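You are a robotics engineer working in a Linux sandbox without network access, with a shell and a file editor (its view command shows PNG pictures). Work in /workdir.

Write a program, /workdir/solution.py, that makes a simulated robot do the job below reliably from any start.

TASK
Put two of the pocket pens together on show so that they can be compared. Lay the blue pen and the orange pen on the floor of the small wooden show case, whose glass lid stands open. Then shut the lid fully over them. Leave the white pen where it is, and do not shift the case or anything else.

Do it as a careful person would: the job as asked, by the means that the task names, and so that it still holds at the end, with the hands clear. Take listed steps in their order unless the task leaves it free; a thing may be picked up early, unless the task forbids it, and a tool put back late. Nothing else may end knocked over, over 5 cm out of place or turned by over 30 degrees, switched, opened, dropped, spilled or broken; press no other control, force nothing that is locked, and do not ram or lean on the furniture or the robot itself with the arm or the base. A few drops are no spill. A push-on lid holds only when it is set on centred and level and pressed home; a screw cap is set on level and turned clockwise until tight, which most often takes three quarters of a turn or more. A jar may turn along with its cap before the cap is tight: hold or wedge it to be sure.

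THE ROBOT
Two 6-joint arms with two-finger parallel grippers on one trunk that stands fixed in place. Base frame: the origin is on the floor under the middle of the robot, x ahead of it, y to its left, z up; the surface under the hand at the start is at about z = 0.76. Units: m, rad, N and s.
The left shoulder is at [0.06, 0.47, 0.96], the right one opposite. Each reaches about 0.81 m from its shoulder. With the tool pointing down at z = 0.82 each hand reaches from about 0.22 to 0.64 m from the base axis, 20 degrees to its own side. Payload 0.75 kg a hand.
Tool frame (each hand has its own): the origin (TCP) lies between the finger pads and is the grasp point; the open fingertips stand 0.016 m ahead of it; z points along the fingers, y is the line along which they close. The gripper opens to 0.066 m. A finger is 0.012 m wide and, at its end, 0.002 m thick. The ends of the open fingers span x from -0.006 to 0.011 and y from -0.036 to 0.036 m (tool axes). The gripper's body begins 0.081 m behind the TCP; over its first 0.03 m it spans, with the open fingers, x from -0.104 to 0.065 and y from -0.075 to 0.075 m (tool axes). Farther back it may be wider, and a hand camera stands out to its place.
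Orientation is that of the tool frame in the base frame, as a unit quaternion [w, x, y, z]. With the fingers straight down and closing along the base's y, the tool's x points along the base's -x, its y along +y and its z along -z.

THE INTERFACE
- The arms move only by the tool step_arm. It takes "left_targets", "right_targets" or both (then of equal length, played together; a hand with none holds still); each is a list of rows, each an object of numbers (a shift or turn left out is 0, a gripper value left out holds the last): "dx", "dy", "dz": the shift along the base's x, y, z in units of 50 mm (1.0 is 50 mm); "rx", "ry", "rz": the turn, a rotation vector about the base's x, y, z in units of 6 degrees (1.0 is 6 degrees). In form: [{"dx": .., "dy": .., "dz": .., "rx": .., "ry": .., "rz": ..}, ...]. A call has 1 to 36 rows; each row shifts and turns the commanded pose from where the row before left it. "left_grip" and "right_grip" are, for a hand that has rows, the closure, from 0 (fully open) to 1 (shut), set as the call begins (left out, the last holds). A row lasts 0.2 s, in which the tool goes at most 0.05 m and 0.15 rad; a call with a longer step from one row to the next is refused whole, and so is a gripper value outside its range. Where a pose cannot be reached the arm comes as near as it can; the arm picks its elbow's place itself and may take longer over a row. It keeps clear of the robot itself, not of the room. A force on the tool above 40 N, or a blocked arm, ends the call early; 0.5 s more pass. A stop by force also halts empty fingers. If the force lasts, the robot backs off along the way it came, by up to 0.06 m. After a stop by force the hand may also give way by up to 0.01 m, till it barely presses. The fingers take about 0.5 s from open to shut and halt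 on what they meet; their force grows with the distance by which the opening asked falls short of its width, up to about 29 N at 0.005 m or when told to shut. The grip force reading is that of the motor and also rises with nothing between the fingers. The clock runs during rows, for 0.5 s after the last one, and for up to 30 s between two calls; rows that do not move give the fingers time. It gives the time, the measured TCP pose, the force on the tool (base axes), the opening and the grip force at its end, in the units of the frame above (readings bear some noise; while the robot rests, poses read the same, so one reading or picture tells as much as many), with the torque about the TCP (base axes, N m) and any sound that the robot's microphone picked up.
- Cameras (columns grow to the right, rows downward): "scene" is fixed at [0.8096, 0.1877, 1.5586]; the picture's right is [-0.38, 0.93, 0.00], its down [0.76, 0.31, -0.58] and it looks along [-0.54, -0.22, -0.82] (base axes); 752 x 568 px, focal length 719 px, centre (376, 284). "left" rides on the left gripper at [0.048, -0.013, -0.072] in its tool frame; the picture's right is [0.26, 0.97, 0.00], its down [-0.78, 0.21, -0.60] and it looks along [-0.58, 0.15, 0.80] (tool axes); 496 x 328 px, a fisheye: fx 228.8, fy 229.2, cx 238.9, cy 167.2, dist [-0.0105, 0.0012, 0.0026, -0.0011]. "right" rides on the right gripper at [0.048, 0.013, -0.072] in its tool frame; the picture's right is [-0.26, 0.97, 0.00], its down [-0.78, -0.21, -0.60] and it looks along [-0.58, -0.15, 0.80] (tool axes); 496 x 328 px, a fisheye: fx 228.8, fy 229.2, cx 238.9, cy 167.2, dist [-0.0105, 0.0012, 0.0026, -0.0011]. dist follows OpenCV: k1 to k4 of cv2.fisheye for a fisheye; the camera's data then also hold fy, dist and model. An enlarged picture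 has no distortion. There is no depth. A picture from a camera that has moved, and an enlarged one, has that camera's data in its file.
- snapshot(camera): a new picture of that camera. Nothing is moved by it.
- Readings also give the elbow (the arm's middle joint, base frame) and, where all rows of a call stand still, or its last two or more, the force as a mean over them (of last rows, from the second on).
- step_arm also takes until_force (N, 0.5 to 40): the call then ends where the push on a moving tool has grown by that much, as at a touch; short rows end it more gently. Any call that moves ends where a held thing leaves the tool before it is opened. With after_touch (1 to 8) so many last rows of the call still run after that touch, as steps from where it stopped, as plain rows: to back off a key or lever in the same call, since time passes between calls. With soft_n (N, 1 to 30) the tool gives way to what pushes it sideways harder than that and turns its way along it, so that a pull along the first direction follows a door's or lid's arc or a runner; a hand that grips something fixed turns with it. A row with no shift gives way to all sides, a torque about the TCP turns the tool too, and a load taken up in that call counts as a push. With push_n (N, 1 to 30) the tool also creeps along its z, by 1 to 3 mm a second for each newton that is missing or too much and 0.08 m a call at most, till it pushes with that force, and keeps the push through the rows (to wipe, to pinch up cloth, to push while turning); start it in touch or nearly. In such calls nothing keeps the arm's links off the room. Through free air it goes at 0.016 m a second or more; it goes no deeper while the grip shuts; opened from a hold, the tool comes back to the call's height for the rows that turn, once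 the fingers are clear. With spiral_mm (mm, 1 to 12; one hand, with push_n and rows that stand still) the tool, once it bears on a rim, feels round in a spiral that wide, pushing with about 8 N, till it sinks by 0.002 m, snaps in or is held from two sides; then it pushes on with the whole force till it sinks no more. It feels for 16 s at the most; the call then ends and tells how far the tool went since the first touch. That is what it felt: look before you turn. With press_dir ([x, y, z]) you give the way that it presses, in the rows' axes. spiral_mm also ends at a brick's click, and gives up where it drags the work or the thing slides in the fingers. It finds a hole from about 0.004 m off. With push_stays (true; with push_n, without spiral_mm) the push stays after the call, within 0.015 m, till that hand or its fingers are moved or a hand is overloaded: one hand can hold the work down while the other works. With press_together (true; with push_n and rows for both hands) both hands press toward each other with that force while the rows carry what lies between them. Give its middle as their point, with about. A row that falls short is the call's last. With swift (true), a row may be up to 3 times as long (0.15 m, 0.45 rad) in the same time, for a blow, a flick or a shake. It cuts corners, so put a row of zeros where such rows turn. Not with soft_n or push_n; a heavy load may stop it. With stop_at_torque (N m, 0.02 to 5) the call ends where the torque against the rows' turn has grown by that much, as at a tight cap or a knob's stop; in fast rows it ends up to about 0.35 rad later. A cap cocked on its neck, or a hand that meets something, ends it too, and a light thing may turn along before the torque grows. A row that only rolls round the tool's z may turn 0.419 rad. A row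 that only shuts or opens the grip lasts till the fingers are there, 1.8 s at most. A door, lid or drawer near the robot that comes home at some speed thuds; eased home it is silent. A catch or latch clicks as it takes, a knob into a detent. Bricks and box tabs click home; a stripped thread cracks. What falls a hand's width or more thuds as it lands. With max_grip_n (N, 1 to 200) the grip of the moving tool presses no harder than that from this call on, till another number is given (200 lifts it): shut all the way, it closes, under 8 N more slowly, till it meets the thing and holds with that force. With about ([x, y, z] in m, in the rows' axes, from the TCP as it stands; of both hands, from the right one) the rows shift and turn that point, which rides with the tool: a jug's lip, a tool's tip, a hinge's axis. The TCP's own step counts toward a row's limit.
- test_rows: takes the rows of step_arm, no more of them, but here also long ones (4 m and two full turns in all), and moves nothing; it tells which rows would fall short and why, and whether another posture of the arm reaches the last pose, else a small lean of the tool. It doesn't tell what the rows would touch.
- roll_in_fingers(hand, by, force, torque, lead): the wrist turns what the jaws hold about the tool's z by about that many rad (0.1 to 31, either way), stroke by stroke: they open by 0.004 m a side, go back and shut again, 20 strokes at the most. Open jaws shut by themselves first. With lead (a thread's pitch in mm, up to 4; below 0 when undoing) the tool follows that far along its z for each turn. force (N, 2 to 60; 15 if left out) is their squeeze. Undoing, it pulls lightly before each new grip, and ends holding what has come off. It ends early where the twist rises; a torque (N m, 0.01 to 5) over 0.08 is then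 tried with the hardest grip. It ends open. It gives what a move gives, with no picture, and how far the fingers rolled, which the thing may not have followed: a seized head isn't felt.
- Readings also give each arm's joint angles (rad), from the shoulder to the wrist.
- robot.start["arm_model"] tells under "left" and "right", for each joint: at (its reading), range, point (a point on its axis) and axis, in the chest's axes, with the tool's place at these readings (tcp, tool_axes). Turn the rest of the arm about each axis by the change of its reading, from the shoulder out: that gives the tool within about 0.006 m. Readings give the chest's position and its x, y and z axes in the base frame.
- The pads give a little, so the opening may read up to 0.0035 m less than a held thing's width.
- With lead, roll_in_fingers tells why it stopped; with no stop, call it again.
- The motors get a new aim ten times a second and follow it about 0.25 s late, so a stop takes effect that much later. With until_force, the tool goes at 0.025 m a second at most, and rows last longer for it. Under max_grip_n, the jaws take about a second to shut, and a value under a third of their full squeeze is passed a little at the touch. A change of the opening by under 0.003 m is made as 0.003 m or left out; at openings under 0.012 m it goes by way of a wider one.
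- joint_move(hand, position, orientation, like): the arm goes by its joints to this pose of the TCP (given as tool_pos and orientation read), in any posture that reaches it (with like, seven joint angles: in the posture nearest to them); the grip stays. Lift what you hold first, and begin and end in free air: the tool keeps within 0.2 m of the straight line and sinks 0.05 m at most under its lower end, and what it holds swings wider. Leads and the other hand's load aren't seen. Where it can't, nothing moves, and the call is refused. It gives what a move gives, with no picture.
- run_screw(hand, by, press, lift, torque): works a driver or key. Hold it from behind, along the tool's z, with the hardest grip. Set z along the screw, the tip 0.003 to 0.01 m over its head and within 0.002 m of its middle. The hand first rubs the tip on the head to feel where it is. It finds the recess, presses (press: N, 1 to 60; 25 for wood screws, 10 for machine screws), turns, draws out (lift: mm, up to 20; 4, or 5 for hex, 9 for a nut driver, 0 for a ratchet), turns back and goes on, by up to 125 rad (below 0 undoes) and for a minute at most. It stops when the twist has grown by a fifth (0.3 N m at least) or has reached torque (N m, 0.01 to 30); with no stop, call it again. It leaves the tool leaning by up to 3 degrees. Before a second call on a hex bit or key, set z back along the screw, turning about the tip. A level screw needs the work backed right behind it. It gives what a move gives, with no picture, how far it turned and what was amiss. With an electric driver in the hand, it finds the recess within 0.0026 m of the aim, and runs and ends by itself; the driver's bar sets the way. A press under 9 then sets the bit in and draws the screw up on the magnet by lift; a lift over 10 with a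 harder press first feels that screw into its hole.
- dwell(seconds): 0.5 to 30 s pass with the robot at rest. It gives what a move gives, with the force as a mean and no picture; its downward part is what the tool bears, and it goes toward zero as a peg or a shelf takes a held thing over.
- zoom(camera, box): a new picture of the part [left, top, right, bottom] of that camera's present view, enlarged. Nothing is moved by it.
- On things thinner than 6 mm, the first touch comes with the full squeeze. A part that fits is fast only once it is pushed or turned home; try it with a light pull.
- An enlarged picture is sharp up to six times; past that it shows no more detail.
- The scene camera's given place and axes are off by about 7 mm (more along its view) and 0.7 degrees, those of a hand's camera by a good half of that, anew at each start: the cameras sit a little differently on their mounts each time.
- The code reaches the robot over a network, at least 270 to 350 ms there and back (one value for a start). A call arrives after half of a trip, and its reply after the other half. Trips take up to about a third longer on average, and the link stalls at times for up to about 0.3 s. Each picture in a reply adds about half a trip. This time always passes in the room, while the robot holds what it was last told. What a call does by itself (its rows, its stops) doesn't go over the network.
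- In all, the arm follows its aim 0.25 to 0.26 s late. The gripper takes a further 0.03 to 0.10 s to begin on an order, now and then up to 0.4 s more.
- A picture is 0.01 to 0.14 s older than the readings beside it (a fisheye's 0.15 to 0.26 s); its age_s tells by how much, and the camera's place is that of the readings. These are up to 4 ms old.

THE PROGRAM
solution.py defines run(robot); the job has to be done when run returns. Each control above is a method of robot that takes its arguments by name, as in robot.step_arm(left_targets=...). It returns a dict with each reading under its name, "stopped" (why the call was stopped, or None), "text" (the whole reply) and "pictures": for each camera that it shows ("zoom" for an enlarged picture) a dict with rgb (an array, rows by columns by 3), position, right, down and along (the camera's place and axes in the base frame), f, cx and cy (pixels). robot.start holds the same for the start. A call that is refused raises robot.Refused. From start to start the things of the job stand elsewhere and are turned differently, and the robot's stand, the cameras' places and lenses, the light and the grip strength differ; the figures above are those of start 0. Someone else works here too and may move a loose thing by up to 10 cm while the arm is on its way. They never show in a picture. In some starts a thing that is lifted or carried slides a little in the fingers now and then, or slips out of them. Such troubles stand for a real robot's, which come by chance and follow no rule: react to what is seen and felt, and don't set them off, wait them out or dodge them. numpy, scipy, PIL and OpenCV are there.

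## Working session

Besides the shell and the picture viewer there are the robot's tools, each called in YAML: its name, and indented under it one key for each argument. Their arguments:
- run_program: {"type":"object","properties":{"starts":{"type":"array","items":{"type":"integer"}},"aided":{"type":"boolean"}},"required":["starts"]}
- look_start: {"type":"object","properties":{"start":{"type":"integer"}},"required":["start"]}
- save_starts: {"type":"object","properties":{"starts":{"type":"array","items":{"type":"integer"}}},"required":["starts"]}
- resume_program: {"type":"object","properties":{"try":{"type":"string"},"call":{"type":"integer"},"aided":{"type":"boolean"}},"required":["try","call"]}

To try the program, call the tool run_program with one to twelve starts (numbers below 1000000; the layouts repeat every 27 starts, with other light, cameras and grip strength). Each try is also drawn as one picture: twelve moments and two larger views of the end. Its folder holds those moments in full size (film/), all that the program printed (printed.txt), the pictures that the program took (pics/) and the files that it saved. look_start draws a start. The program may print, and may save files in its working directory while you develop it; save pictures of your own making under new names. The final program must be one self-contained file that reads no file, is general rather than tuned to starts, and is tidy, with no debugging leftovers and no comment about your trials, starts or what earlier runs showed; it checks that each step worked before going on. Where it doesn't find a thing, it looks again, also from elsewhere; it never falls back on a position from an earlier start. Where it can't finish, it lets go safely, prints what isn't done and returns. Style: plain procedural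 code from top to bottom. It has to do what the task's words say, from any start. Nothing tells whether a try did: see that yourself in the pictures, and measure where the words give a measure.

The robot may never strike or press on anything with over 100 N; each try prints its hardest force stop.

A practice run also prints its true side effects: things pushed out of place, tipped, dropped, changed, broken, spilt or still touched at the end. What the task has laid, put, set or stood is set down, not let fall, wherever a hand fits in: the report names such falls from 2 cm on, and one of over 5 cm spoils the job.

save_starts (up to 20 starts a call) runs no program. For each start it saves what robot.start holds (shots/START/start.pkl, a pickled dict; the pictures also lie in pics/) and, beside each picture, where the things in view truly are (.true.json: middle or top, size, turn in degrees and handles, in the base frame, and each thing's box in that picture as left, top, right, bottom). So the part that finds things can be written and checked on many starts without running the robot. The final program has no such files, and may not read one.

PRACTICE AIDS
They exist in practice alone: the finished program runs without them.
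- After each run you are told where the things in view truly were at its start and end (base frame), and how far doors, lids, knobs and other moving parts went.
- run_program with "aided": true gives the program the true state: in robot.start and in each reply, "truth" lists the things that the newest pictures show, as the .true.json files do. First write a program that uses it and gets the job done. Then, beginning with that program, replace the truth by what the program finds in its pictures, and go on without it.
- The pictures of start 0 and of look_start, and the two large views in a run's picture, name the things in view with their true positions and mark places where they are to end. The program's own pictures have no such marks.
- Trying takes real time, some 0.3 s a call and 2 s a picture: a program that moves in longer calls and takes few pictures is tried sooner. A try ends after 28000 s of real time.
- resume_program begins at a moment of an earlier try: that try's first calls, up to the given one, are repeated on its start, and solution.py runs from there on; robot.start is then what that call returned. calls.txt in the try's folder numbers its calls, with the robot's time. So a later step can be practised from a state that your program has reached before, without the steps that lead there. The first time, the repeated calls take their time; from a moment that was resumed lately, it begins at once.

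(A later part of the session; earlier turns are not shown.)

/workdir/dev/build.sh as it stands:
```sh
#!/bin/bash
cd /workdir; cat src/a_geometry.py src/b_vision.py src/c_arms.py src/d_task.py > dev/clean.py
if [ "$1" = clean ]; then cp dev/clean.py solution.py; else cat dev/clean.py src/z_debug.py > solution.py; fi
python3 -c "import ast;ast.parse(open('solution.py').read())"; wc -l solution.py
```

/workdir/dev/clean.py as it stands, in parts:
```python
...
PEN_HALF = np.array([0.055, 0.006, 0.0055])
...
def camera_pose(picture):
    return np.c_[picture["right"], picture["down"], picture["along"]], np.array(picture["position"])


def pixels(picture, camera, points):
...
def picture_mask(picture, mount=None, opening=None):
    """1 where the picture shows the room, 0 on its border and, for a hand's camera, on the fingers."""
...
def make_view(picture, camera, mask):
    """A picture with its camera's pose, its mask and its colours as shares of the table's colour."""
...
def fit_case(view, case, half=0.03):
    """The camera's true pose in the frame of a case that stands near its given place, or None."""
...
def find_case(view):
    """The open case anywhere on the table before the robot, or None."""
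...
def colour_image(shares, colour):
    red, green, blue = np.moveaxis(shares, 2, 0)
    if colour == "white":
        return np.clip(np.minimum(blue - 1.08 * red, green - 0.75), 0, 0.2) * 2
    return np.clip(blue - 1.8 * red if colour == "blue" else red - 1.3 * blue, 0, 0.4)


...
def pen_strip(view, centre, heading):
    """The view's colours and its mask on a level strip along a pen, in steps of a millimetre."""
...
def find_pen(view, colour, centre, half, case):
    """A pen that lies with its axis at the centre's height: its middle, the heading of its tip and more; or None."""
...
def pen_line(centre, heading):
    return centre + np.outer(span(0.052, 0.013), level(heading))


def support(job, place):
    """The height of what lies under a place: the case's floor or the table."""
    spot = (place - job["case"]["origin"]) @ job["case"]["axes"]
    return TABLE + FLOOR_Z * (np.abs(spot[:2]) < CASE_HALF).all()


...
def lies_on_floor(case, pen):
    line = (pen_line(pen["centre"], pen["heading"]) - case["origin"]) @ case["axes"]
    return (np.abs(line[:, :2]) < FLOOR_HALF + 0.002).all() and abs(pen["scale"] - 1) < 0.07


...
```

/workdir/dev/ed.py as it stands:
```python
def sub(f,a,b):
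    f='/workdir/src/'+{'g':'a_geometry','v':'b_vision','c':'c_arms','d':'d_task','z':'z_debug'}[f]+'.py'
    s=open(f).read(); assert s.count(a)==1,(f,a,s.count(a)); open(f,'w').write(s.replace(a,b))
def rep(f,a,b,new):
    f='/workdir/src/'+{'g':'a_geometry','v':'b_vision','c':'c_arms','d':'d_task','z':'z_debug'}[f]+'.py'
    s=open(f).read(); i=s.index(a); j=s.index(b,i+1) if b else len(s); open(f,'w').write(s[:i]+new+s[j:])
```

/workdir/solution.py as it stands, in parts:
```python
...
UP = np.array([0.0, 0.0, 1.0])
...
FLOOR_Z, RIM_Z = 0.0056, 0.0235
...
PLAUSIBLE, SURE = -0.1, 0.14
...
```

```bash
cd /workdir && cat > dev/t64.py <<'E'
import os; os.environ['OMP_NUM_THREADS']=os.environ['OPENBLAS_NUM_THREADS']='1'
import sys,pickle,numpy as np,glob,cv2,json
cv2.setNumThreads(1)
sys.path.insert(0,'dev'); import clean as S
from multiprocessing import Pool
def load(f):
    p=json.load(open(f[:-4]+'.json')); p['rgb']=cv2.imread(f)[...,::-1].copy(); return p
def one(r):
    v=S.make_view(load(r['file']),r['camera'],r['mask'].astype(np.float32)); case=r['case']; out=[]
    for c in S.COLOURS:
        pen=S.find_pen(v,c,case['origin']+(S.FLOOR_Z+S.PEN_HALF[2])*S.UP,(0.1,0.11),case)
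        if pen:
            al,ac,sh,seen=S.pen_strip(v,pen['centre']+0.003*S.UP,pen['heading'])
            m=seen&(np.abs(al)<0.04)[:,None]&(np.abs(ac)<0.004)
            col=sh[m]; k=np.argsort(S.colour_image(col[None],c)[0]+1e-3*(col[:,0]-col[:,2])*(1 if c=='orange' else -1))[int(0.5*len(col)):]
            pen.update(file=r['file'],colour=c,rel=(pen['centre']-case['origin'])@case['axes'],floor=S.lies_on_floor(case,pen),col=np.median(col[k],0),uv=S.pixels(v,v['camera'],S.pen_line(pen['centre'],pen['heading'])))
            out.append(pen)
    return out
if __name__=='__main__':
    R=pickle.load(open('dev/insp.pkl','rb'))
    P=sum(Pool(2).map(one,R,4),[]); pickle.dump(P,open(sys.argv[1],'wb'))
E
time python3 dev/t64.py /tmp/p4.pkl; python3 - <<'E'
import pickle,numpy as np
np.set_printoptions(precision=2,suppress=True,linewidth=200)
P=pickle.load(open('/tmp/p4.pkl','rb'))
for c in ('blue','orange'):
    Q=[p for p in P if p['colour']==c and np.linalg.norm(p['rel'])<0.1]
    F=[p for p in Q if p['floor']]
    print(c,len(Q),'on floor',len(F))
    for k in ('contrast','misfit','likeness','scale'): print('  ',k,np.percentile([p[k] for p in F],[0,1,5,50,95,100]))
    print('  b/r',np.percentile([p['col'][2]/p['col'][0] for p in F],[0,1,5,50,95,100]))
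    for p in sorted([p for p in Q if not p['floor']],key=lambda p:p['contrast']):
        print('   ',p['file'][5:].replace('pics/',''),(p['rel'][:2]*1000).round(),{k[:4]:round(float(p[k]),2) for k in ('contrast','misfit','likeness','scale','seen')},p['col'])
E
```

```text
blue 490 on floor 393
   contrast [0.12 0.13 0.14 0.18 0.24 0.29]
   misfit [0.   0.01 0.01 0.02 0.04 0.12]
   likeness [0.17 0.22 0.25 0.32 0.45 0.56]
   scale [0.94 0.96 0.98 1.   1.02 1.04]
  b/r [2.94 3.   3.76 4.86 6.16 7.33]
    013_start12/048_left.png [-30.  42.] {'cont': 0.11, 'misf': 0.07, 'like': 0.09, 'scal': 0.88, 'seen': 1.0} [0.16 0.46 1.12]
    013_start12/043_left.png [-31.  41.] {'cont': 0.12, 'misf': 0.08, 'like': 0.09, 'scal': 0.88, 'seen': 1.0} [0.17 0.47 1.14]
    013_start12/105_left.png [-32.  30.] {'cont': 0.12, 'misf': 0.07, 'like': 0.13, 'scal': 0.92, 'seen': 1.0} [0.17 0.46 1.11]
    013_start12/071_left.png [-30.  39.] {'cont': 0.12, 'misf': 0.07, 'like': 0.11, 'scal': 0.88, 'seen': 1.0} [0.17 0.46 1.1 ]
    013_start12/101_left.png [-30.  39.] {'cont': 0.12, 'misf': 0.07, 'like': 0.12, 'scal': 0.88, 'seen': 1.0} [0.17 0.46 1.1 ]
    013_start12/125_left.png [-30.  38.] {'cont': 0.12, 'misf': 0.07, 'like': 0.11, 'scal': 0.88, 'seen': 1.0} [0.17 0.46 1.09]
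    013_start12/154_left.png [-30.  37.] {'cont': 0.12, 'misf': 0.07, 'like': 0.12, 'scal': 0.88, 'seen': 1.0} [0.17 0.47 1.12]
    013_start12/159_left.png [-31.  38.] {'cont': 0.13, 'misf': 0.07, 'like': 0.13, 'scal': 0.9, 'seen': 1.0} [0.17 0.46 1.1 ]
    016_start33/089_right.png [-31.  51.] {'cont': 0.13, 'misf': 0.03, 'like': 0.09, 'scal': 1.26, 'seen': 1.0} [0.26 0.48 0.93]
    013_start12/183_left.png [-31.  37.] {'cont': 0.13, 'misf': 0.07, 'like': 0.13, 'scal': 0.88, 'seen': 1.0} [0.17 0.46 1.1 ]
    013_start12/214_left.png [-31.  35.] {'cont': 0.13, 'misf': 0.07, 'like': 0.13, 'scal': 0.9, 'seen': 1.0} [0.18 0.48 1.1 ]
    013_start12/210_left.png [-31.  36.] {'cont': 0.13, 'misf': 0.07, 'like': 0.13, 'scal': 0.88, 'seen': 1.0} [0.17 0.47 1.11]
    013_start12/290_left.png [-31.  34.] {'cont': 0.14, 'misf': 0.08, 'like': 0.14, 'scal': 0.9, 'seen': 1.0} [0.16 0.45 1.08]
    013_start12/260_left.png [-31.  34.] {'cont': 0.14, 'misf': 0.07, 'like': 0.14, 'scal': 0.88, 'seen': 1.0} [0.16 0.45 1.08]
    013_start12/237_left.png [-31.  34.] {'cont': 0.14, 'misf': 0.06, 'like': 0.16, 'scal': 0.9, 'seen': 1.0} [0.17 0.46 1.09]
    013_start12/241_left.png [-31.  37.] {'cont': 0.14, 'misf': 0.08, 'like': 0.14, 'scal': 0.9, 'seen': 1.0} [0.17 0.46 1.11]
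    013_start12/264_left.png [-31.  34.] {'cont': 0.14, 'misf': 0.07, 'like': 0.16, 'scal': 0.9, 'seen': 1.0} [0.17 0.46 1.08]
    013_start12/313_left.png [-31.  31.] {'cont': 0.14, 'misf': 0.08, 'like': 0.15, 'scal': 0.9, 'seen': 1.0} [0.17 0.46 1.09]
    017_start12/058_left.png [-19.  42.] {'cont': 0.14, 'misf': 0.03, 'like': 0.22, 'scal': 0.94, 'seen': 1.0} [0.17 0.51 1.24]
    017_start12/040_left.png [-19.  46.] {'cont': 0.14, 'misf': 0.03, 'like': 0.21, 'scal': 0.92, 'seen': 1.0} [0.17 0.51 1.23]
    013_start12/309_left.png [-32.  33.] {'cont': 0.14, 'misf': 0.06, 'like': 0.17, 'scal': 0.9, 'seen': 1.0} [0.15 0.44 1.07]
    013_start12/340_left.png [-31.  29.] {'cont': 0.14, 'misf': 0.07, 'like': 0.15, 'scal': 0.88, 'seen': 1.0} [0.16 0.46 1.09]
    013_start12/286_left.png [-31.  34.] {'cont': 0.14, 'misf': 0.06, 'like': 0.17, 'scal': 0.9, 'seen': 1.0} [0.16 0.45 1.08]
    013_start12/336_left.png [-32.  32.] {'cont': 0.14, 'misf': 0.07, 'like': 0.18, 'scal': 0.92, 'seen': 1.0} [0.17 0.46 1.08]
    016_start33/087_right.png [-29.  55.] {'cont': 0.14, 'misf': 0.04, 'like': 0.08, 'scal': 1.34, 'seen': 1.0} [0.21 0.42 0.86]
    016_start33/049_right.png [-26.  59.] {'cont': 0.15, 'misf': 0.02, 'like': 0.12, 'scal': 1.3, 'seen': 1.0} [0.18 0.38 0.81]
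    013_start18/109_right.png [-18.   2.] {'cont': 0.15, 'misf': 0.15, 'like': 0.06, 'scal': 0.84, 'seen': 1.0} [0.19 0.41 0.86]
    013_start18/097_right.png [-19.   3.] {'cont': 0.15, 'misf': 0.14, 'like': 0.08, 'scal': 0.84, 'seen': 1.0} [0.19 0.42 0.88]
    013_start18/107_right.png [-19.   3.] {'cont': 0.15, 'misf': 0.15, 'like': 0.07, 'scal': 0.82, 'seen': 1.0} [0.2  0.42 0.88]
    013_start12/076_left.png [-36.  40.] {'cont': 0.15, 'misf': 0.09, 'like': 0.16, 'scal': 0.9, 'seen': 1.0} [0.16 0.46 1.11]
    016_start12/036_left.png [-24.  43.] {'cont': 0.15, 'misf': 0.01, 'like': 0.29, 'scal': 0.98, 'seen': 0.93} [0.17 0.51 1.25]
    013_start12/188_left.png [-37.  38.] {'cont': 0.16, 'misf': 0.09, 'like': 0.16, 'scal': 0.88, 'seen': 1.0} [0.16 0.46 1.12]
    016_start3/132_right.png [-9. 48.] {'cont': 0.16, 'misf': 0.01, 'like': 0.13, 'scal': 1.34, 'seen': 1.0} [0.21 0.47 0.98]
    015_start12/037_left.png [-25.  41.] {'cont': 0.16, 'misf': 0.02, 'like': 0.29, 'scal': 0.98, 'seen': 0.94} [0.18 0.51 1.23]
    015_start33/047_right.png [-40.  73.] {'cont': 0.16, 'misf': 0.07, 'like': 0.09, 'scal': 1.32, 'seen': 1.0} [0.17 0.4  0.87]
    013_start15/096_left.png [-10.  64.] {'cont': 0.16, 'misf': 0.02, 'like': 0.28, 'scal': 1.04, 'seen': 0.72} [0.16 0.42 0.95]
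    016_start15/040_left.png [-17.  95.] {'cont': 0.16, 'misf': 0.06, 'like': 0.23, 'scal': 1.06, 'seen': 0.42} [0.14 0.37 0.84]
    013_start18/151_right.png [-16.  -5.] {'cont': 0.16, 'misf': 0.07, 'like': 0.21, 'scal': 0.92, 'seen': 1.0} [0.19 0.41 0.86]
    013_start18/144_right.png [-16.  -5.] {'cont': 0.16, 'misf': 0.08, 'like': 0.21, 'scal': 0.92, 'seen': 1.0} [0.2  0.42 0.88]
    013_start15/056_left.png [-11.  65.] {'cont': 0.16, 'misf': 0.02, 'like': 0.27, 'scal': 1.08, 'seen': 0.71} [0.17 0.42 0.96]
    013_start12/040_left.png [-38.  45.] {'cont': 0.17, 'misf': 0.06, 'like': 0.23, 'scal': 0.92, 'seen': 1.0} [0.16 0.47 1.15]
    013_start12/244_left.png [-40.  37.] {'cont': 0.17, 'misf': 0.08, 'like': 0.2, 'scal': 0.9, 'seen': 1.0} [0.16 0.47 1.13]
    016_start3/102_right.png [ 0. 55.] {'cont': 0.17, 'misf': 0.02, 'like': 0.14, 'scal': 1.34, 'seen': 1.0} [0.23 0.49 1.  ]
    013_start15/131_left.png [-11.  66.] {'cont': 0.17, 'misf': 0.02, 'like': 0.28, 'scal': 1.08, 'seen': 0.71} [0.16 0.42 0.96]
    016_start3/066_right.png [ 7. 58.] {'cont': 0.17, 'misf': 0.05, 'like': 0.12, 'scal': 1.34, 'seen': 1.0} [0.21 0.45 0.91]
    013_start12/152_left.png [-39.  42.] {'cont': 0.17, 'misf': 0.05, 'like': 0.25, 'scal': 0.92, 'seen': 1.0} [0.16 0.48 1.15]
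    013_start18/146_right.png [-16.  -5.] {'cont': 0.17, 'misf': 0.1, 'like': 0.19, 'scal': 0.9, 'seen': 1.0} [0.2  0.42 0.87]
    013_start15/086_left.png [-10.  64.] {'cont': 0.17, 'misf': 0.02, 'like': 0.3, 'scal': 1.04, 'seen': 0.73} [0.17 0.44 0.98]
    017_start3/043_right.png [-27.  58.] {'cont': 0.17, 'misf': 0.01, 'like': 0.16, 'scal': 1.34, 'seen': 1.0} [0.29 0.54 1.03]
    013_start12/181_left.png [-39.  40.] {'cont': 0.17, 'misf': 0.06, 'like': 0.24, 'scal': 0.92, 'seen': 1.0} [0.16 0.47 1.16]
    013_start12/103_left.png [-41.  42.] {'cont': 0.17, 'misf': 0.06, 'like': 0.24, 'scal': 0.92, 'seen': 1.0} [0.15 0.45 1.12]
    013_start12/157_left.png [-41.  40.] {'cont': 0.17, 'misf': 0.06, 'like': 0.24, 'scal': 0.92, 'seen': 1.0} [0.15 0.46 1.13]
    013_start12/239_left.png [-38.  37.] {'cont': 0.17, 'misf': 0.08, 'like': 0.21, 'scal': 0.9, 'seen': 1.0} [0.15 0.45 1.11]
    013_start15/115_left.png [-10.  65.] {'cont': 0.17, 'misf': 0.02, 'like': 0.3, 'scal': 1.06, 'seen': 0.74} [0.15 0.41 0.94]
    013_start12/208_left.png [-39.  39.] {'cont': 0.17, 'misf': 0.06, 'like': 0.26, 'scal': 0.94, 'seen': 1.0} [0.16 0.48 1.15]
    016_start3/042_right.png [ 4. 61.] {'cont': 0.17, 'misf': 0.04, 'like': 0.14, 'scal': 1.34, 'seen': 1.0} [0.16 0.38 0.85]
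    015_start3/053_right.png [ 3. 61.] {'cont': 0.17, 'misf': 0.05, 'like': 0.13, 'scal': 1.34, 'seen': 1.0} [0.41 0.69 1.22]
    013_start12/235_left.png [-39.  38.] {'cont': 0.17, 'misf': 0.05, 'like': 0.26, 'scal': 0.92, 'seen': 1.0} [0.16 0.47 1.16]
    013_start18/148_right.png [-16.  -5.] {'cont': 0.18, 'misf': 0.09, 'like': 0.21, 'scal': 0.9, 'seen': 1.0} [0.2  0.42 0.88]
    013_start12/334_left.png [-39.  33.] {'cont': 0.18, 'misf': 0.08, 'like': 0.23, 'scal': 0.92, 'seen': 1.0} [0.17 0.49 1.18]
    013_start15/045_left.png [-11.  65.] {'cont': 0.18, 'misf': 0.02, 'like': 0.29, 'scal': 1.08, 'seen': 0.73} [0.17 0.43 0.96]
    013_start12/262_left.png [-40.  36.] {'cont': 0.18, 'misf': 0.07, 'like': 0.23, 'scal': 0.9, 'seen': 1.0} [0.15 0.46 1.11]
    013_start12/266_left.png [-40.  36.] {'cont': 0.18, 'misf': 0.07, 'like': 0.24, 'scal': 0.9, 'seen': 1.0} [0.16 0.47 1.13]
    013_start12/123_left.png [-39.  48.] {'cont': 0.18, 'misf': 0.07, 'like': 0.27, 'scal': 1.02, 'seen': 0.9} [0.16 0.48 1.18]
    013_start12/307_left.png [-39.  36.] {'cont': 0.18, 'misf': 0.06, 'like': 0.26, 'scal': 0.92, 'seen': 1.0} [0.17 0.48 1.17]
    013_start15/123_left.png [-10.  64.] {'cont': 0.18, 'misf': 0.02, 'like': 0.31, 'scal': 1.06, 'seen': 0.75} [0.15 0.4  0.92]
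    013_start15/139_left.png [-10.  64.] {'cont': 0.18, 'misf': 0.02, 'like': 0.31, 'scal': 1.06, 'seen': 0.75} [0.15 0.41 0.94]
    013_start12/068_left.png [-39.  49.] {'cont': 0.18, 'misf': 0.07, 'like': 0.28, 'scal': 1.02, 'seen': 0.9} [0.16 0.47 1.16]
    013_start12/098_left.png [-39.  48.] {'cont': 0.18, 'misf': 0.07, 'like': 0.28, 'scal': 1.02, 'seen': 0.9} [0.16 0.48 1.18]
    013_start12/258_left.png [-39.  37.] {'cont': 0.18, 'misf': 0.07, 'like': 0.25, 'scal': 0.92, 'seen': 1.0} [0.16 0.48 1.17]
    013_start15/147_left.png [-10.  65.] {'cont': 0.18, 'misf': 0.02, 'like': 0.32, 'scal': 1.06, 'seen': 0.75} [0.16 0.41 0.95]
    013_start15/066_left.png [-10.  65.] {'cont': 0.18, 'misf': 0.02, 'like': 0.31, 'scal': 1.08, 'seen': 0.75} [0.15 0.41 0.94]
    013_start12/284_left.png [-39.  37.] {'cont': 0.18, 'misf': 0.06, 'like': 0.27, 'scal': 0.92, 'seen': 1.0} [0.16 0.48 1.18]
    013_start12/338_left.png [-41.  33.] {'cont': 0.19, 'misf': 0.06, 'like': 0.27, 'scal': 0.92, 'seen': 1.0} [0.16 0.47 1.17]
    013_start15/076_left.png [-10.  64.] {'cont': 0.19, 'misf': 0.02, 'like': 0.34, 'scal': 1.04, 'seen': 0.77} [0.16 0.41 0.94]
    013_start12/292_left.png [-41.  36.] {'cont': 0.19, 'misf': 0.05, 'like': 0.29, 'scal': 0.92, 'seen': 1.0} [0.15 0.45 1.11]
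    013_start15/106_left.png [-11.  65.] {'cont': 0.19, 'misf': 0.02, 'like': 0.33, 'scal': 1.08, 'seen': 0.77} [0.16 0.42 0.98]
    013_start12/315_left.png [-41.  35.] {'cont': 0.19, 'misf': 0.06, 'like': 0.29, 'scal': 0.92, 'seen': 1.0} [0.15 0.46 1.12]
    013_start12/342_left.png [-40.  33.] {'cont': 0.19, 'misf': 0.07, 'like': 0.27, 'scal': 0.92, 'seen': 1.0} [0.15 0.46 1.14]
    013_start12/311_left.png [-41.  35.] {'cont': 0.19, 'misf': 0.07, 'like': 0.28, 'scal': 0.92, 'seen': 1.0} [0.15 0.46 1.12]
    025_start0/130_left.png [-22. -22.] {'cont': 0.2, 'misf': 0.02, 'like': 0.3, 'scal': 1.14, 'seen': 1.0} [0.24 0.54 1.15]
    015_start15/046_left.png [-0. 97.] {'cont': 0.21, 'misf': 0.15, 'like': 0.27, 'scal': 1.0, 'seen': 0.59} [0.12 0.34 0.79]
    016_start3/246_left.png [-12. -14.] {'cont': 0.21, 'misf': 0.05, 'like': 0.34, 'scal': 1.08, 'seen': 1.0} [0.19 0.6  1.49]
    016_start3/155_left.png [-35.  21.] {'cont': 0.23, 'misf': 0.04, 'like': 0.39, 'scal': 0.94, 'seen': 1.0} [0.24 0.69 1.64]
    013_start15/151_right.png [-13.  95.] {'cont': 0.23, 'misf': 0.02, 'like': 0.35, 'scal': 1.18, 'seen': 1.0} [0.35 0.66 1.3 ]
    013_start15/127_right.png [-12.  94.] {'cont': 0.23, 'misf': 0.02, 'like': 0.35, 'scal': 1.2, 'seen': 1.0} [0.36 0.67 1.31]
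    013_start15/119_right.png [-13.  96.] {'cont': 0.23, 'misf': 0.03, 'like': 0.35, 'scal': 1.18, 'seen': 1.0} [0.34 0.65 1.3 ]
    013_start15/081_right.png [-13.  95.] {'cont': 0.23, 'misf': 0.03, 'like': 0.35, 'scal': 1.18, 'seen': 1.0} [0.34 0.65 1.29]
    013_start15/071_right.png [-12.  94.] {'cont': 0.23, 'misf': 0.02, 'like': 0.35, 'scal': 1.2, 'seen': 1.0} [0.36 0.68 1.34]
    013_start15/111_right.png [-13.  95.] {'cont': 0.23, 'misf': 0.02, 'like': 0.36, 'scal': 1.18, 'seen': 1.0} [0.36 0.68 1.32]
    013_start15/143_right.png [-12.  94.] {'cont': 0.24, 'misf': 0.02, 'like': 0.35, 'scal': 1.2, 'seen': 1.0} [0.35 0.65 1.3 ]
    013_start15/050_right.png [-13.  95.] {'cont': 0.24, 'misf': 0.02, 'like': 0.35, 'scal': 1.2, 'seen': 1.0} [0.33 0.64 1.29]
    013_start15/101_right.png [-13.  95.] {'cont': 0.24, 'misf': 0.03, 'like': 0.35, 'scal': 1.18, 'seen': 1.0} [0.34 0.65 1.3 ]
    013_start15/091_right.png [-12.  94.] {'cont': 0.24, 'misf': 0.02, 'like': 0.35, 'scal': 1.2, 'seen': 1.0} [0.35 0.66 1.3 ]
    013_start15/061_right.png [-12.  95.] {'cont': 0.24, 'misf': 0.02, 'like': 0.36, 'scal': 1.18, 'seen': 1.0} [0.34 0.65 1.3 ]
    013_start15/135_right.png [-12.  95.] {'cont': 0.24, 'misf': 0.02, 'like': 0.36, 'scal': 1.2, 'seen': 1.0} [0.35 0.66 1.31]
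    013_start20/049_left.png [-93.  20.] {'cont': 0.3, 'misf': 0.04, 'like': 0.54, 'scal': 1.02, 'seen': 0.81} [0.19 0.41 0.87]
orange 168 on floor 143
   contrast [0.21 0.22 0.24 0.29 0.32 0.32]
   misfit [0.01 0.01 0.02 0.03 0.08 0.18]
   likeness [0.25 0.32 0.45 0.54 0.59 0.62]
   scale [0.98 0.98 0.98 1.   1.04 1.04]
  b/r [0.21 0.24 0.26 0.31 0.37 0.43]
    013_start15/008_left.png [ 70. -38.] {'cont': 0.06, 'misf': 0.5, 'like': -0.37, 'scal': 1.0, 'seen': 0.96} [0.37 0.25 0.16]
    016_start3/006_left.png [-65.  55.] {'cont': 0.06, 'misf': 0.12, 'like': -0.04, 'scal': 1.08, 'seen': 0.47} [0.32 0.23 0.13]
    017_start3/006_left.png [-65.  55.] {'cont': 0.06, 'misf': 0.12, 'like': -0.04, 'scal': 1.08, 'seen': 0.52} [0.32 0.23 0.13]
    015_start3/006_left.png [-67.  55.] {'cont': 0.06, 'misf': 0.09, 'like': 0.01, 'scal': 1.06, 'seen': 0.41} [0.3  0.22 0.11]
    019_start123/046_left.png [ 71. -46.] {'cont': 0.09, 'misf': 0.6, 'like': -0.44, 'scal': 0.96, 'seen': 0.97} [0.31 0.2  0.13]
    030_start155/067_right.png [-60.   1.] {'cont': 0.09, 'misf': 0.04, 'like': -0.02, 'scal': 1.32, 'seen': 0.82} [0.83 0.62 0.5 ]
    030_start155/053_right.png [-61. -13.] {'cont': 0.09, 'misf': 0.01, 'like': 0.02, 'scal': 1.32, 'seen': 1.0} [0.87 0.66 0.53]
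    030_start155/094_right.png [-23. -80.] {'cont': 0.09, 'misf': 0.08, 'like': 0.1, 'scal': 0.98, 'seen': 0.46} [0.89 0.65 0.51]
    022_start131/077_right.png [ -5. -72.] {'cont': 0.09, 'misf': 0.11, 'like': -0.07, 'scal': 1.28, 'seen': 1.0} [0.27 0.18 0.13]
    030_start155/106_right.png [ 18. -71.] {'cont': 0.1, 'misf': 0.37, 'like': -0.18, 'scal': 1.02, 'seen': 0.99} [0.57 0.38 0.27]
    030_start155/055_right.png [-18. -82.] {'cont': 0.1, 'misf': 0.72, 'like': -0.64, 'scal': 0.76, 'seen': 1.0} [0.81 0.59 0.47]
    024_start131/211_right.png [  9. -70.] {'cont': 0.1, 'misf': 0.16, 'like': -0.08, 'scal': 1.26, 'seen': 1.0} [0.28 0.19 0.14]
    013_start18/151_right.png [-10. -47.] {'cont': 0.16, 'misf': 0.06, 'like': 0.24, 'scal': 0.96, 'seen': 1.0} [0.75 0.47 0.31]
    015_start36/082_right.png [-34. -45.] {'cont': 0.17, 'misf': 0.0, 'like': 0.33, 'scal': 1.0, 'seen': 0.96} [0.96 0.61 0.27]
    013_start18/097_right.png [-21. -38.] {'cont': 0.17, 'misf': 0.1, 'like': 0.22, 'scal': 0.96, 'seen': 1.0} [0.86 0.53 0.28]
    013_start18/107_right.png [-23. -39.] {'cont': 0.18, 'misf': 0.11, 'like': 0.21, 'scal': 0.94, 'seen': 1.0} [0.87 0.54 0.28]
    013_start18/109_right.png [-23. -38.] {'cont': 0.19, 'misf': 0.09, 'like': 0.29, 'scal': 1.0, 'seen': 1.0} [0.84 0.51 0.22]
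    013_start18/148_right.png [ -9. -46.] {'cont': 0.21, 'misf': 0.06, 'like': 0.35, 'scal': 0.98, 'seen': 1.0} [0.78 0.49 0.27]
    016_start36/083_right.png [-36. -54.] {'cont': 0.21, 'misf': 0.01, 'like': 0.37, 'scal': 1.08, 'seen': 0.81} [0.97 0.6  0.25]
    013_start18/144_right.png [-11. -47.] {'cont': 0.21, 'misf': 0.05, 'like': 0.37, 'scal': 1.0, 'seen': 1.0} [0.87 0.55 0.3 ]
    013_start18/146_right.png [-11. -47.] {'cont': 0.22, 'misf': 0.04, 'like': 0.4, 'scal': 1.0, 'seen': 1.0} [0.82 0.5  0.24]
    029_start148/112_right.png [-42. -44.] {'cont': 0.23, 'misf': 0.01, 'like': 0.42, 'scal': 0.92, 'seen': 1.0} [1.05 0.71 0.31]
    013_start18/102_left.png [-10. -50.] {'cont': 0.25, 'misf': 0.03, 'like': 0.46, 'scal': 1.02, 'seen': 1.0} [0.94 0.59 0.25]
    027_start135/097_right.png [19. 31.] {'cont': 0.3, 'misf': 0.01, 'like': 0.49, 'scal': 1.2, 'seen': 1.0} [1.04 0.69 0.3 ]
    026_start135/127_right.png [20. 24.] {'cont': 0.31, 'misf': 0.01, 'like': 0.52, 'scal': 1.16, 'seen': 1.0} [0.95 0.61 0.28]
real	3m19.593s
user	6m18.864s
sys	0m9.167s
```

```bash
cd /workdir && cat > dev/t65.py <<'E'
import os; os.environ['OMP_NUM_THREADS']=os.environ['OPENBLAS_NUM_THREADS']='1'
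import sys,pickle,numpy as np,glob,cv2,json
cv2.setNumThreads(1)
sys.path.insert(0,'dev'); import clean as S
from multiprocessing import Pool
def load(f):
    p=json.load(open(f[:-4]+'.json')); p['rgb']=cv2.imread(f)[...,::-1].copy(); return p
def scene(f):
    p=load(f); v=S.make_view(p,S.camera_pose(p),S.picture_mask(p)); case=S.find_case(v)
    if not case: return []
    pen=S.find_pen(v,'orange',np.array([0.42,0,0.7655]),(0.21,0.42),case)
    return [dict(pen,file=f,kind='scene')] if pen else [dict(file=f,kind='scene',contrast=0,likeness=-1,misfit=0,scale=0,seen=0,centre=np.zeros(3))]
def looks(f):
    out=[]
    for i,v in enumerate(pickle.load(open(f,'rb'))):
        if v['tag'][0]!='look_for_pen' or not v['case']: continue
        before=v['pens'].get('orange')
        w=dict(v['view'])
        if not before or np.linalg.norm((before['centre']-w['camera'][1])[:2])>0.14 or before.get('laid'): continue
        if 'blue' in v['pens'] and not v['pens']['blue'].get('laid') and np.linalg.norm(v['pens']['blue']['centre']-w['camera'][1])<np.linalg.norm(before['centre']-w['camera'][1]): continue
        w=S.make_view(w,w['camera'],w['mask']); c=np.r_[before['centre'][:2],S.support(v,before['centre'])+S.PEN_HALF[2]]
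        pen=S.find_pen(w,'orange',c,(0.06,0.06),v['case'])
        out.append(dict(pen or dict(contrast=0,likeness=-1,misfit=0,scale=0,seen=0,centre=np.zeros(3)),file=f+str(i),kind='look'))
    return out
if __name__=='__main__':
    F=sorted(glob.glob('shots/*/pics/000_scene.png'))+[f for f in sorted(glob.glob('runs/0*/pics/001_scene.png')) if int(f.split('/')[1].split('start')[1])>100]
    G=[f for f in sorted(glob.glob('runs/0*/views.pkl')) if f.split('/')[1]>='013']
    with Pool(2) as P: R=sum(P.map(scene,F,2),[])+sum(P.map(looks,G,1),[])
    for kind in('scene','look'):
        Q=sorted([r for r in R if r['kind']==kind],key=lambda r:r['contrast']); print(kind,len(Q),np.percentile([r['contrast'] for r in Q],[0,5,25,50,100]).round(2))
        for r in Q[:14]: print('  ',r['file'],r['centre'].round(3),{k:round(float(r[k]),2) for k in('contrast','likeness','misfit','scale','seen')})
E
time timeout 570 python3 dev/t65.py
```

```text
scene 103 [0.11 0.18 0.23 0.26 0.31]
   runs/030_start160/pics/001_scene.png [ 0.581 -0.329  0.766] {'contrast': 0.11, 'likeness': -0.3, 'misfit': 0.39, 'scale': 0.76, 'seen': 1.0}
   shots/35/pics/000_scene.png [ 0.373 -0.179  0.766] {'contrast': 0.13, 'likeness': 0.14, 'misfit': 0.1, 'scale': 0.98, 'seen': 1.0}
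   runs/019_start121/pics/001_scene.png [ 0.422 -0.187  0.766] {'contrast': 0.16, 'likeness': 0.18, 'misfit': 0.11, 'scale': 0.96, 'seen': 1.0}
   runs/019_start122/pics/001_scene.png [ 0.311 -0.101  0.766] {'contrast': 0.16, 'likeness': 0.22, 'misfit': 0.08, 'scale': 0.98, 'seen': 1.0}
   shots/13/pics/000_scene.png [ 0.421 -0.182  0.766] {'contrast': 0.16, 'likeness': 0.17, 'misfit': 0.12, 'scale': 0.94, 'seen': 1.0}
   runs/026_start139/pics/001_scene.png [ 0.349 -0.118  0.766] {'contrast': 0.18, 'likeness': 0.22, 'misfit': 0.11, 'scale': 0.94, 'seen': 1.0}
   runs/018_start111/pics/001_scene.png [ 0.454 -0.221  0.766] {'contrast': 0.19, 'likeness': 0.32, 'misfit': 0.04, 'scale': 0.98, 'seen': 1.0}
   runs/030_start159/pics/001_scene.png [ 0.355 -0.091  0.766] {'contrast': 0.19, 'likeness': 0.31, 'misfit': 0.07, 'scale': 1.0, 'seen': 1.0}
   shots/20/pics/000_scene.png [ 0.424 -0.177  0.766] {'contrast': 0.2, 'likeness': 0.33, 'misfit': 0.06, 'scale': 0.98, 'seen': 1.0}
   runs/030_start161/pics/001_scene.png [ 0.484 -0.197  0.766] {'contrast': 0.2, 'likeness': 0.16, 'misfit': 0.25, 'scale': 1.0, 'seen': 1.0}
   shots/4/pics/000_scene.png [ 0.339 -0.112  0.766] {'contrast': 0.2, 'likeness': 0.28, 'misfit': 0.12, 'scale': 0.98, 'seen': 1.0}
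   shots/36/pics/000_scene.png [ 0.347 -0.143  0.766] {'contrast': 0.21, 'likeness': 0.28, 'misfit': 0.12, 'scale': 0.98, 'seen': 1.0}
   shots/25/pics/000_scene.png [ 0.437 -0.228  0.766] {'contrast': 0.21, 'likeness': 0.35, 'misfit': 0.05, 'scale': 1.02, 'seen': 1.0}
   shots/0/pics/000_scene.png [ 0.466 -0.201  0.766] {'contrast': 0.21, 'likeness': 0.22, 'misfit': 0.17, 'scale': 0.96, 'seen': 1.0}
look 168 [0.   0.03 0.24 0.26 0.32]
   runs/016_start3/views.pkl5 [0. 0. 0.] {'contrast': 0.0, 'likeness': -1.0, 'misfit': 0.0, 'scale': 0.0, 'seen': 0.0}
   runs/016_start3/views.pkl6 [0. 0. 0.] {'contrast': 0.0, 'likeness': -1.0, 'misfit': 0.0, 'scale': 0.0, 'seen': 0.0}
   runs/016_start3/views.pkl8 [0. 0. 0.] {'contrast': 0.0, 'likeness': -1.0, 'misfit': 0.0, 'scale': 0.0, 'seen': 0.0}
   runs/016_start33/views.pkl9 [0. 0. 0.] {'contrast': 0.0, 'likeness': -1.0, 'misfit': 0.0, 'scale': 0.0, 'seen': 0.0}
   runs/020_start1/views.pkl9 [0. 0. 0.] {'contrast': 0.0, 'likeness': -1.0, 'misfit': 0.0, 'scale': 0.0, 'seen': 0.0}
   runs/020_start1/views.pkl15 [0. 0. 0.] {'contrast': 0.0, 'likeness': -1.0, 'misfit': 0.0, 'scale': 0.0, 'seen': 0.0}
   runs/020_start6/views.pkl8 [0. 0. 0.] {'contrast': 0.0, 'likeness': -1.0, 'misfit': 0.0, 'scale': 0.0, 'seen': 0.0}
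   runs/020_start9/views.pkl11 [0. 0. 0.] {'contrast': 0.0, 'likeness': -1.0, 'misfit': 0.0, 'scale': 0.0, 'seen': 0.0}
   runs/021_start9/views.pkl9 [0. 0. 0.] {'contrast': 0.0, 'likeness': -1.0, 'misfit': 0.0, 'scale': 0.0, 'seen': 0.0}
   runs/021_start1/views.pkl9 [ 0.515 -0.292  0.766] {'contrast': 0.08, 'likeness': -0.37, 'misfit': 0.41, 'scale': 0.76, 'seen': 1.0}
   runs/021_start14/views.pkl8 [ 0.287 -0.083  0.766] {'contrast': 0.09, 'likeness': 0.1, 'misfit': 0.06, 'scale': 0.96, 'seen': 0.78}
   runs/020_start1/views.pkl11 [ 0.517 -0.293  0.766] {'contrast': 0.1, 'likeness': -0.39, 'misfit': 0.46, 'scale': 0.76, 'seen': 1.0}
   runs/020_start1/views.pkl10 [ 0.538 -0.304  0.766] {'contrast': 0.1, 'likeness': -0.42, 'misfit': 0.5, 'scale': 0.76, 'seen': 1.0}
   runs/020_start1/views.pkl14 [ 0.606 -0.309  0.766] {'contrast': 0.1, 'likeness': -0.66, 'misfit': 0.76, 'scale': 0.78, 'seen': 1.0}
real	2m33.809s
user	4m43.569s
sys	0m7.395s
```

```bash
cd /workdir && cat > dev/t66.py <<'E'
import os; os.environ['OMP_NUM_THREADS']=os.environ['OPENBLAS_NUM_THREADS']='1'
import sys,pickle,numpy as np,glob,cv2,json
sys.path.insert(0,'dev'); import clean as S
np.set_printoptions(precision=2,suppress=True,linewidth=200)
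def load(f):
    p=json.load(open(f[:-4]+'.json')); p['rgb']=cv2.imread(f)[...,::-1].copy(); return p
R=pickle.load(open('dev/insp.pkl','rb')); seen={}
for r in R:
    key=(r['file'].split('/')[1].split('start')[1],r['hand'])
    if key in seen: continue
    p=load(r['file']); v=S.make_view(p,r['camera'],r['mask'].astype(np.float32))
    rgb=cv2.GaussianBlur(p['rgb'].astype(np.float32),(0,0),0.6); wood=rgb.sum((0,1))/v['shares'].sum((0,1))
    seen[key]=(wood,r['file'])
W=np.array([w for w,_ in seen.values()]); print(len(W))
for lo,hi in[(0,200),(200,240),(240,252),(252,254.5),(254.5,300)]:
    m=(W[:,0]>=lo)&(W[:,0]<hi)
    if m.any(): print(lo,hi,m.sum(),'b/r',np.percentile(W[m,2]/W[m,0],[0,25,50,75,100]),'g/r',np.percentile(W[m,1]/W[m,0],[0,50,100]))
for k,(w,f) in sorted(seen.items(),key=lambda x:-x[1][0][2])[:14]: print(k,w,f)
E
python3 dev/t66.py
```

```text
158
0 200 103 b/r [0.59 0.68 0.72 0.77 0.93] g/r [0.77 0.85 0.99]
200 240 52 b/r [0.62 0.71 0.74 0.76 0.87] g/r [0.79 0.87 0.96]
240 252 2 b/r [0.68 0.7  0.72 0.75 0.77] g/r [0.84 0.86 0.87]
254.5 300 1 b/r [1. 1. 1. 1. 1.] g/r [1. 1. 1.]
('155', 'right') [254.72 254.71 254.23] runs/030_start155/pics/053_right.png
('128', 'right') [228.82 219.09 197.75] runs/022_start128/pics/053_right.png
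('110', 'left') [247.54 214.68 190.9 ] runs/018_start110/pics/006_left.png
('115', 'right') [233.21 209.51 188.71] runs/019_start115/pics/058_right.png
('143', 'left') [218.37 202.35 182.08] runs/029_start143/pics/007_left.png
('115', 'left') [216.57 196.14 177.57] runs/019_start115/pics/011_left.png
('142', 'right') [191.13 189.02 177.21] runs/029_start142/pics/053_right.png
('1', 'right') [202.76 190.13 176.65] runs/020_start1/pics/065_right.png
('138', 'left') [236.89 205.73 172.6 ] runs/026_start138/pics/007_left.png
('128', 'left') [238.41 203.97 169.69] runs/022_start128/pics/006_left.png
('161', 'right') [231.61 198.98 169.45] runs/030_start161/pics/049_right.png
('122', 'right') [205.61 188.38 168.73] runs/019_start122/pics/051_right.png
('24', 'left') [222.73 193.82 167.52] runs/010_start24/pics/008_left.png
('140', 'right') [206.35 188.55 167.02] runs/026_start140/pics/052_right.png
```

```bash
cd /workdir && cat > dev/t67.py <<'E'
import os; os.environ['OMP_NUM_THREADS']=os.environ['OPENBLAS_NUM_THREADS']='1'
import sys,pickle,numpy as np,glob,cv2,json
cv2.setNumThreads(1)
sys.path.insert(0,'dev'); import clean as S
from multiprocessing import Pool
np.set_printoptions(precision=2,suppress=True,linewidth=200)
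def load(f):
    p=json.load(open(f[:-4]+'.json')); p['rgb']=cv2.imread(f)[...,::-1].copy(); return p
R=pickle.load(open('dev/insp.pkl','rb')); P=pickle.load(open('/tmp/p4.pkl','rb'))
has={p['file']:p for p in P if p['colour']=='orange' and p['contrast']>0.13}
A,B={},{}
for r in R:
    st=int(r['file'].split('/')[1].split('start')[1])
    if st<100: continue
    if r['file'] in has:
        if has[r['file']]['floor']: B.setdefault(st,r)
    else: A[st]=r
def woodof(p,v): return cv2.GaussianBlur(p['rgb'].astype(np.float32),(0,0),0.6).sum((0,1))/v['shares'].sum((0,1))
def one(r):
    p=load(r['file']); m=r['mask'].astype(np.float32); w=woodof(p,S.make_view(p,r['camera'],m)); case=r['case']; out=[]
    for red in(290,350,430):
        q=dict(p,rgb=np.clip(p['rgb']*(red/w[0]),0,255).astype(np.uint8)); v=S.make_view(q,r['camera'],m); w2=woodof(q,v)
        ok=S.fit_case(v,case,0.01) is not None
        row=[]
        for clamp in(1.01,0.8):
            u=dict(v,shares=v['shares']*np.float32([1,1,max(1,w2[2]/w2[0]/clamp)]))
            pen=S.find_pen(u,'orange',case['origin']+(S.FLOOR_Z+S.PEN_HALF[2])*S.UP,(0.1,0.11),case)
            good=pen and pen['misfit']<0.2 and np.linalg.norm(pen['centre']-case['origin'])<0.1
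            row.append([pen['contrast'],pen['likeness'],S.lies_on_floor(case,pen),ok] if good else [0,-1,0,ok])
        out.append(row)
    return out
if __name__=='__main__':
    with Pool(2) as Q:
        a=np.array(Q.map(one,list(A.values())),float); b=np.array(Q.map(one,list(B.values())[::2]),float)
    for i,red in enumerate((290,350,430)):
        for j in(0,1):
            print(red,'clamp' if j else 'plain','false',len(a),np.sort(a[:,i,j,0])[-6:],'like',np.sort(a[:,i,j,1])[-3:],'| real',len(b),np.sort(b[:,i,j,0])[:4],'floor',b[:,i,j,2].sum(),'case fit',a[:,i,j,3].sum(),b[:,i,j,3].sum())
E
time timeout 570 python3 dev/t67.py
```

```text
290 plain false 54 [0.06 0.07 0.07 0.09 0.1  0.1 ] like [-0.07 -0.03  0.03] | real 27 [0.21 0.21 0.23 0.24] floor 27.0 case fit 54.0 27.0
290 clamp false 54 [0.   0.   0.   0.06 0.08 0.09] like [-0.19 -0.11 -0.01] | real 27 [0.21 0.21 0.23 0.23] floor 27.0 case fit 54.0 27.0
350 plain false 54 [0.14 0.15 0.16 0.16 0.17 0.18] like [0.17 0.22 0.32] | real 27 [0.2  0.21 0.23 0.25] floor 27.0 case fit 54.0 27.0
350 clamp false 54 [0.   0.06 0.07 0.08 0.1  0.12] like [-0.09 -0.06 -0.04] | real 27 [0.   0.2  0.2  0.21] floor 26.0 case fit 54.0 27.0
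430 plain false 54 [0.16 0.18 0.18 0.18 0.18 0.19] like [0.15 0.22 0.26] | real 27 [0.   0.   0.2  0.21] floor 25.0 case fit 54.0 27.0
430 clamp false 54 [0.09 0.1  0.1  0.1  0.11 0.11] like [-0.08  0.    0.11] | real 27 [0.   0.   0.14 0.14] floor 25.0 case fit 54.0 27.0
real	1m31.084s
user	2m43.975s
sys	0m4.117s
```

```bash
cd /workdir && python3 - <<'E'
import sys; sys.path.insert(0,'dev')
from ed import sub
sub('g','PLAUSIBLE, SURE = -0.1, 0.14\n','PLAUSIBLE, SURE = -0.1, 0.14\nLEAST_CONTRAST_AT_CASE = {"blue": 0.09, "orange": 0.13}\n')
sub('d','''def loose_colours(job):
''','''def pen_at_case(job, view, colour):
    """The pen, if the view shows it in or at the case and it hasn't been seen more clearly elsewhere; or None."""
    case, known = job["case"], job["pens"].get(colour)
    pen = find_pen(view, colour, case["origin"] + (FLOOR_Z + PEN_HALF[2]) * UP, (0.1, 0.11), case)
    if pen is None or pen["misfit"] > 0.2 or pen["contrast"] < LEAST_CONTRAST_AT_CASE[colour]:
        return None
    elsewhere = known and "laid" not in known and np.linalg.norm(pen["centre"] - known["centre"]) > 0.06
    if np.linalg.norm(pen["centre"] - case["origin"]) > 0.1 or (elsewhere and known["likeness"] > pen["likeness"]):
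        return None
    return pen


def loose_colours(job):
''')
sub('d','''        pen = find_pen(view, colour, case["origin"] + (FLOOR_Z + PEN_HALF[2]) * UP, (0.1, 0.11), case)
        if pen and pen["misfit"] < 0.2 and pen["contrast"] > 0.09 and np.linalg.norm(pen["centre"] - case["origin"]) < 0.1:
''','''        pen = pen_at_case(job, view, colour)
        if pen:
''')
E
dev/build.sh clean && diff /tmp/clean_v4.py solution.py; cat > dev/t68.py <<'E'
import os; os.environ['OMP_NUM_THREADS']=os.environ['OPENBLAS_NUM_THREADS']='1'
import sys,pickle,numpy as np,glob,cv2,json
sys.path.insert(0,'dev'); import clean as S
def load(f):
    p=json.load(open(f[:-4]+'.json')); p['rgb']=cv2.imread(f)[...,::-1].copy(); return p
for r in pickle.load(open('dev/insp.pkl','rb')):
    if not any(k in r['file'] for k in('030_start155','029_start148','027_start135','022_start131')): continue
    v=S.make_view(load(r['file']),r['camera'],r['mask'].astype(np.float32))
    job=dict(case=r['case'],pens={})
    print(r['file'],[(c,((p['centre']-r['case']['origin'])[:2]*1000).round().tolist()) for c in S.COLOURS for p in [S.pen_at_case(job,v,c)] if p])
E
python3 dev/t68.py
```

```text
1201 solution.py
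29a30
> LEAST_CONTRAST_AT_CASE = {"blue": 0.09, "orange": 0.13}
819a821,832
> def pen_at_case(job, view, colour):
>     """The pen, if the view shows it in or at the case and it hasn't been seen more clearly elsewhere; or None."""
>     case, known = job["case"], job["pens"].get(colour)
>     pen = find_pen(view, colour, case["origin"] + (FLOOR_Z + PEN_HALF[2]) * UP, (0.1, 0.11), case)
>     if pen is None or pen["misfit"] > 0.2 or pen["contrast"] < LEAST_CONTRAST_AT_CASE[colour]:
>         return None
>     elsewhere = known and "laid" not in known and np.linalg.norm(pen["centre"] - known["centre"]) > 0.06
>     if np.linalg.norm(pen["centre"] - case["origin"]) > 0.1 or (elsewhere and known["likeness"] > pen["likeness"]):
>         return None
>     return pen
> 
> 
837,838c850,851
<         pen = find_pen(view, colour, case["origin"] + (FLOOR_Z + PEN_HALF[2]) * UP, (0.1, 0.11), case)
<         if pen and pen["misfit"] < 0.2 and pen["contrast"] > 0.09 and np.linalg.norm(pen["centre"] - case["origin"]) < 0.1:
---
>         pen = pen_at_case(job, view, colour)
>         if pen:
runs/022_start131/pics/006_left.png []
runs/022_start131/pics/045_left.png [('blue', [-14.0, -3.0])]
runs/022_start131/pics/051_right.png [('blue', [-14.0, -0.0])]
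runs/022_start131/pics/077_right.png [('blue', [-14.0, -1.0])]
runs/027_start135/pics/006_left.png []
runs/027_start135/pics/051_left.png [('blue', [-14.0, -6.0])]
runs/027_start135/pics/056_right.png [('blue', [-14.0, -5.0])]
runs/027_start135/pics/097_right.png [('blue', [-14.0, -6.0]), ('orange', [20.0, 31.0])]
runs/027_start135/pics/131_right.png [('blue', [-14.0, -6.0])]
runs/027_start135/pics/170_right.png [('blue', [-14.0, -5.0]), ('orange', [20.0, 3.0])]
runs/029_start148/pics/006_left.png []
runs/029_start148/pics/045_left.png [('blue', [-19.0, 1.0])]
runs/029_start148/pics/050_right.png [('blue', [-19.0, 3.0])]
runs/029_start148/pics/112_right.png [('blue', [-18.0, 2.0]), ('orange', [-42.0, -44.0])]
runs/029_start148/pics/146_right.png [('blue', [38.0, 3.0])]
runs/029_start148/pics/182_right.png [('blue', [38.0, 3.0]), ('orange', [-7.0, -1.0])]
runs/030_start155/pics/006_left.png []
runs/030_start155/pics/047_left.png [('blue', [-18.0, 4.0])]
runs/030_start155/pics/053_right.png [('blue', [-18.0, 5.0])]
runs/030_start155/pics/055_right.png [('blue', [-18.0, 5.0])]
runs/030_start155/pics/067_right.png [('blue', [-18.0, 5.0])]
runs/030_start155/pics/094_right.png [('blue', [-17.0, 5.0])]
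runs/030_start155/pics/106_right.png [('blue', [-17.0, 6.0])]
runs/030_start155/pics/147_right.png [('blue', [-17.0, 5.0]), ('orange', [29.0, 12.0])]
runs/030_start155/pics/151_left.png [('blue', [-17.0, 3.0]), ('orange', [29.0, 11.0])]
```

```bash
cd /workdir && cp solution.py /tmp/clean_v5.py && rm -rf /tmp/src_v5 && cp -r src /tmp/src_v5 && python3 -m pyflakes solution.py 2>&1 | head
```

```text
python3.13: No module named pyflakes
```

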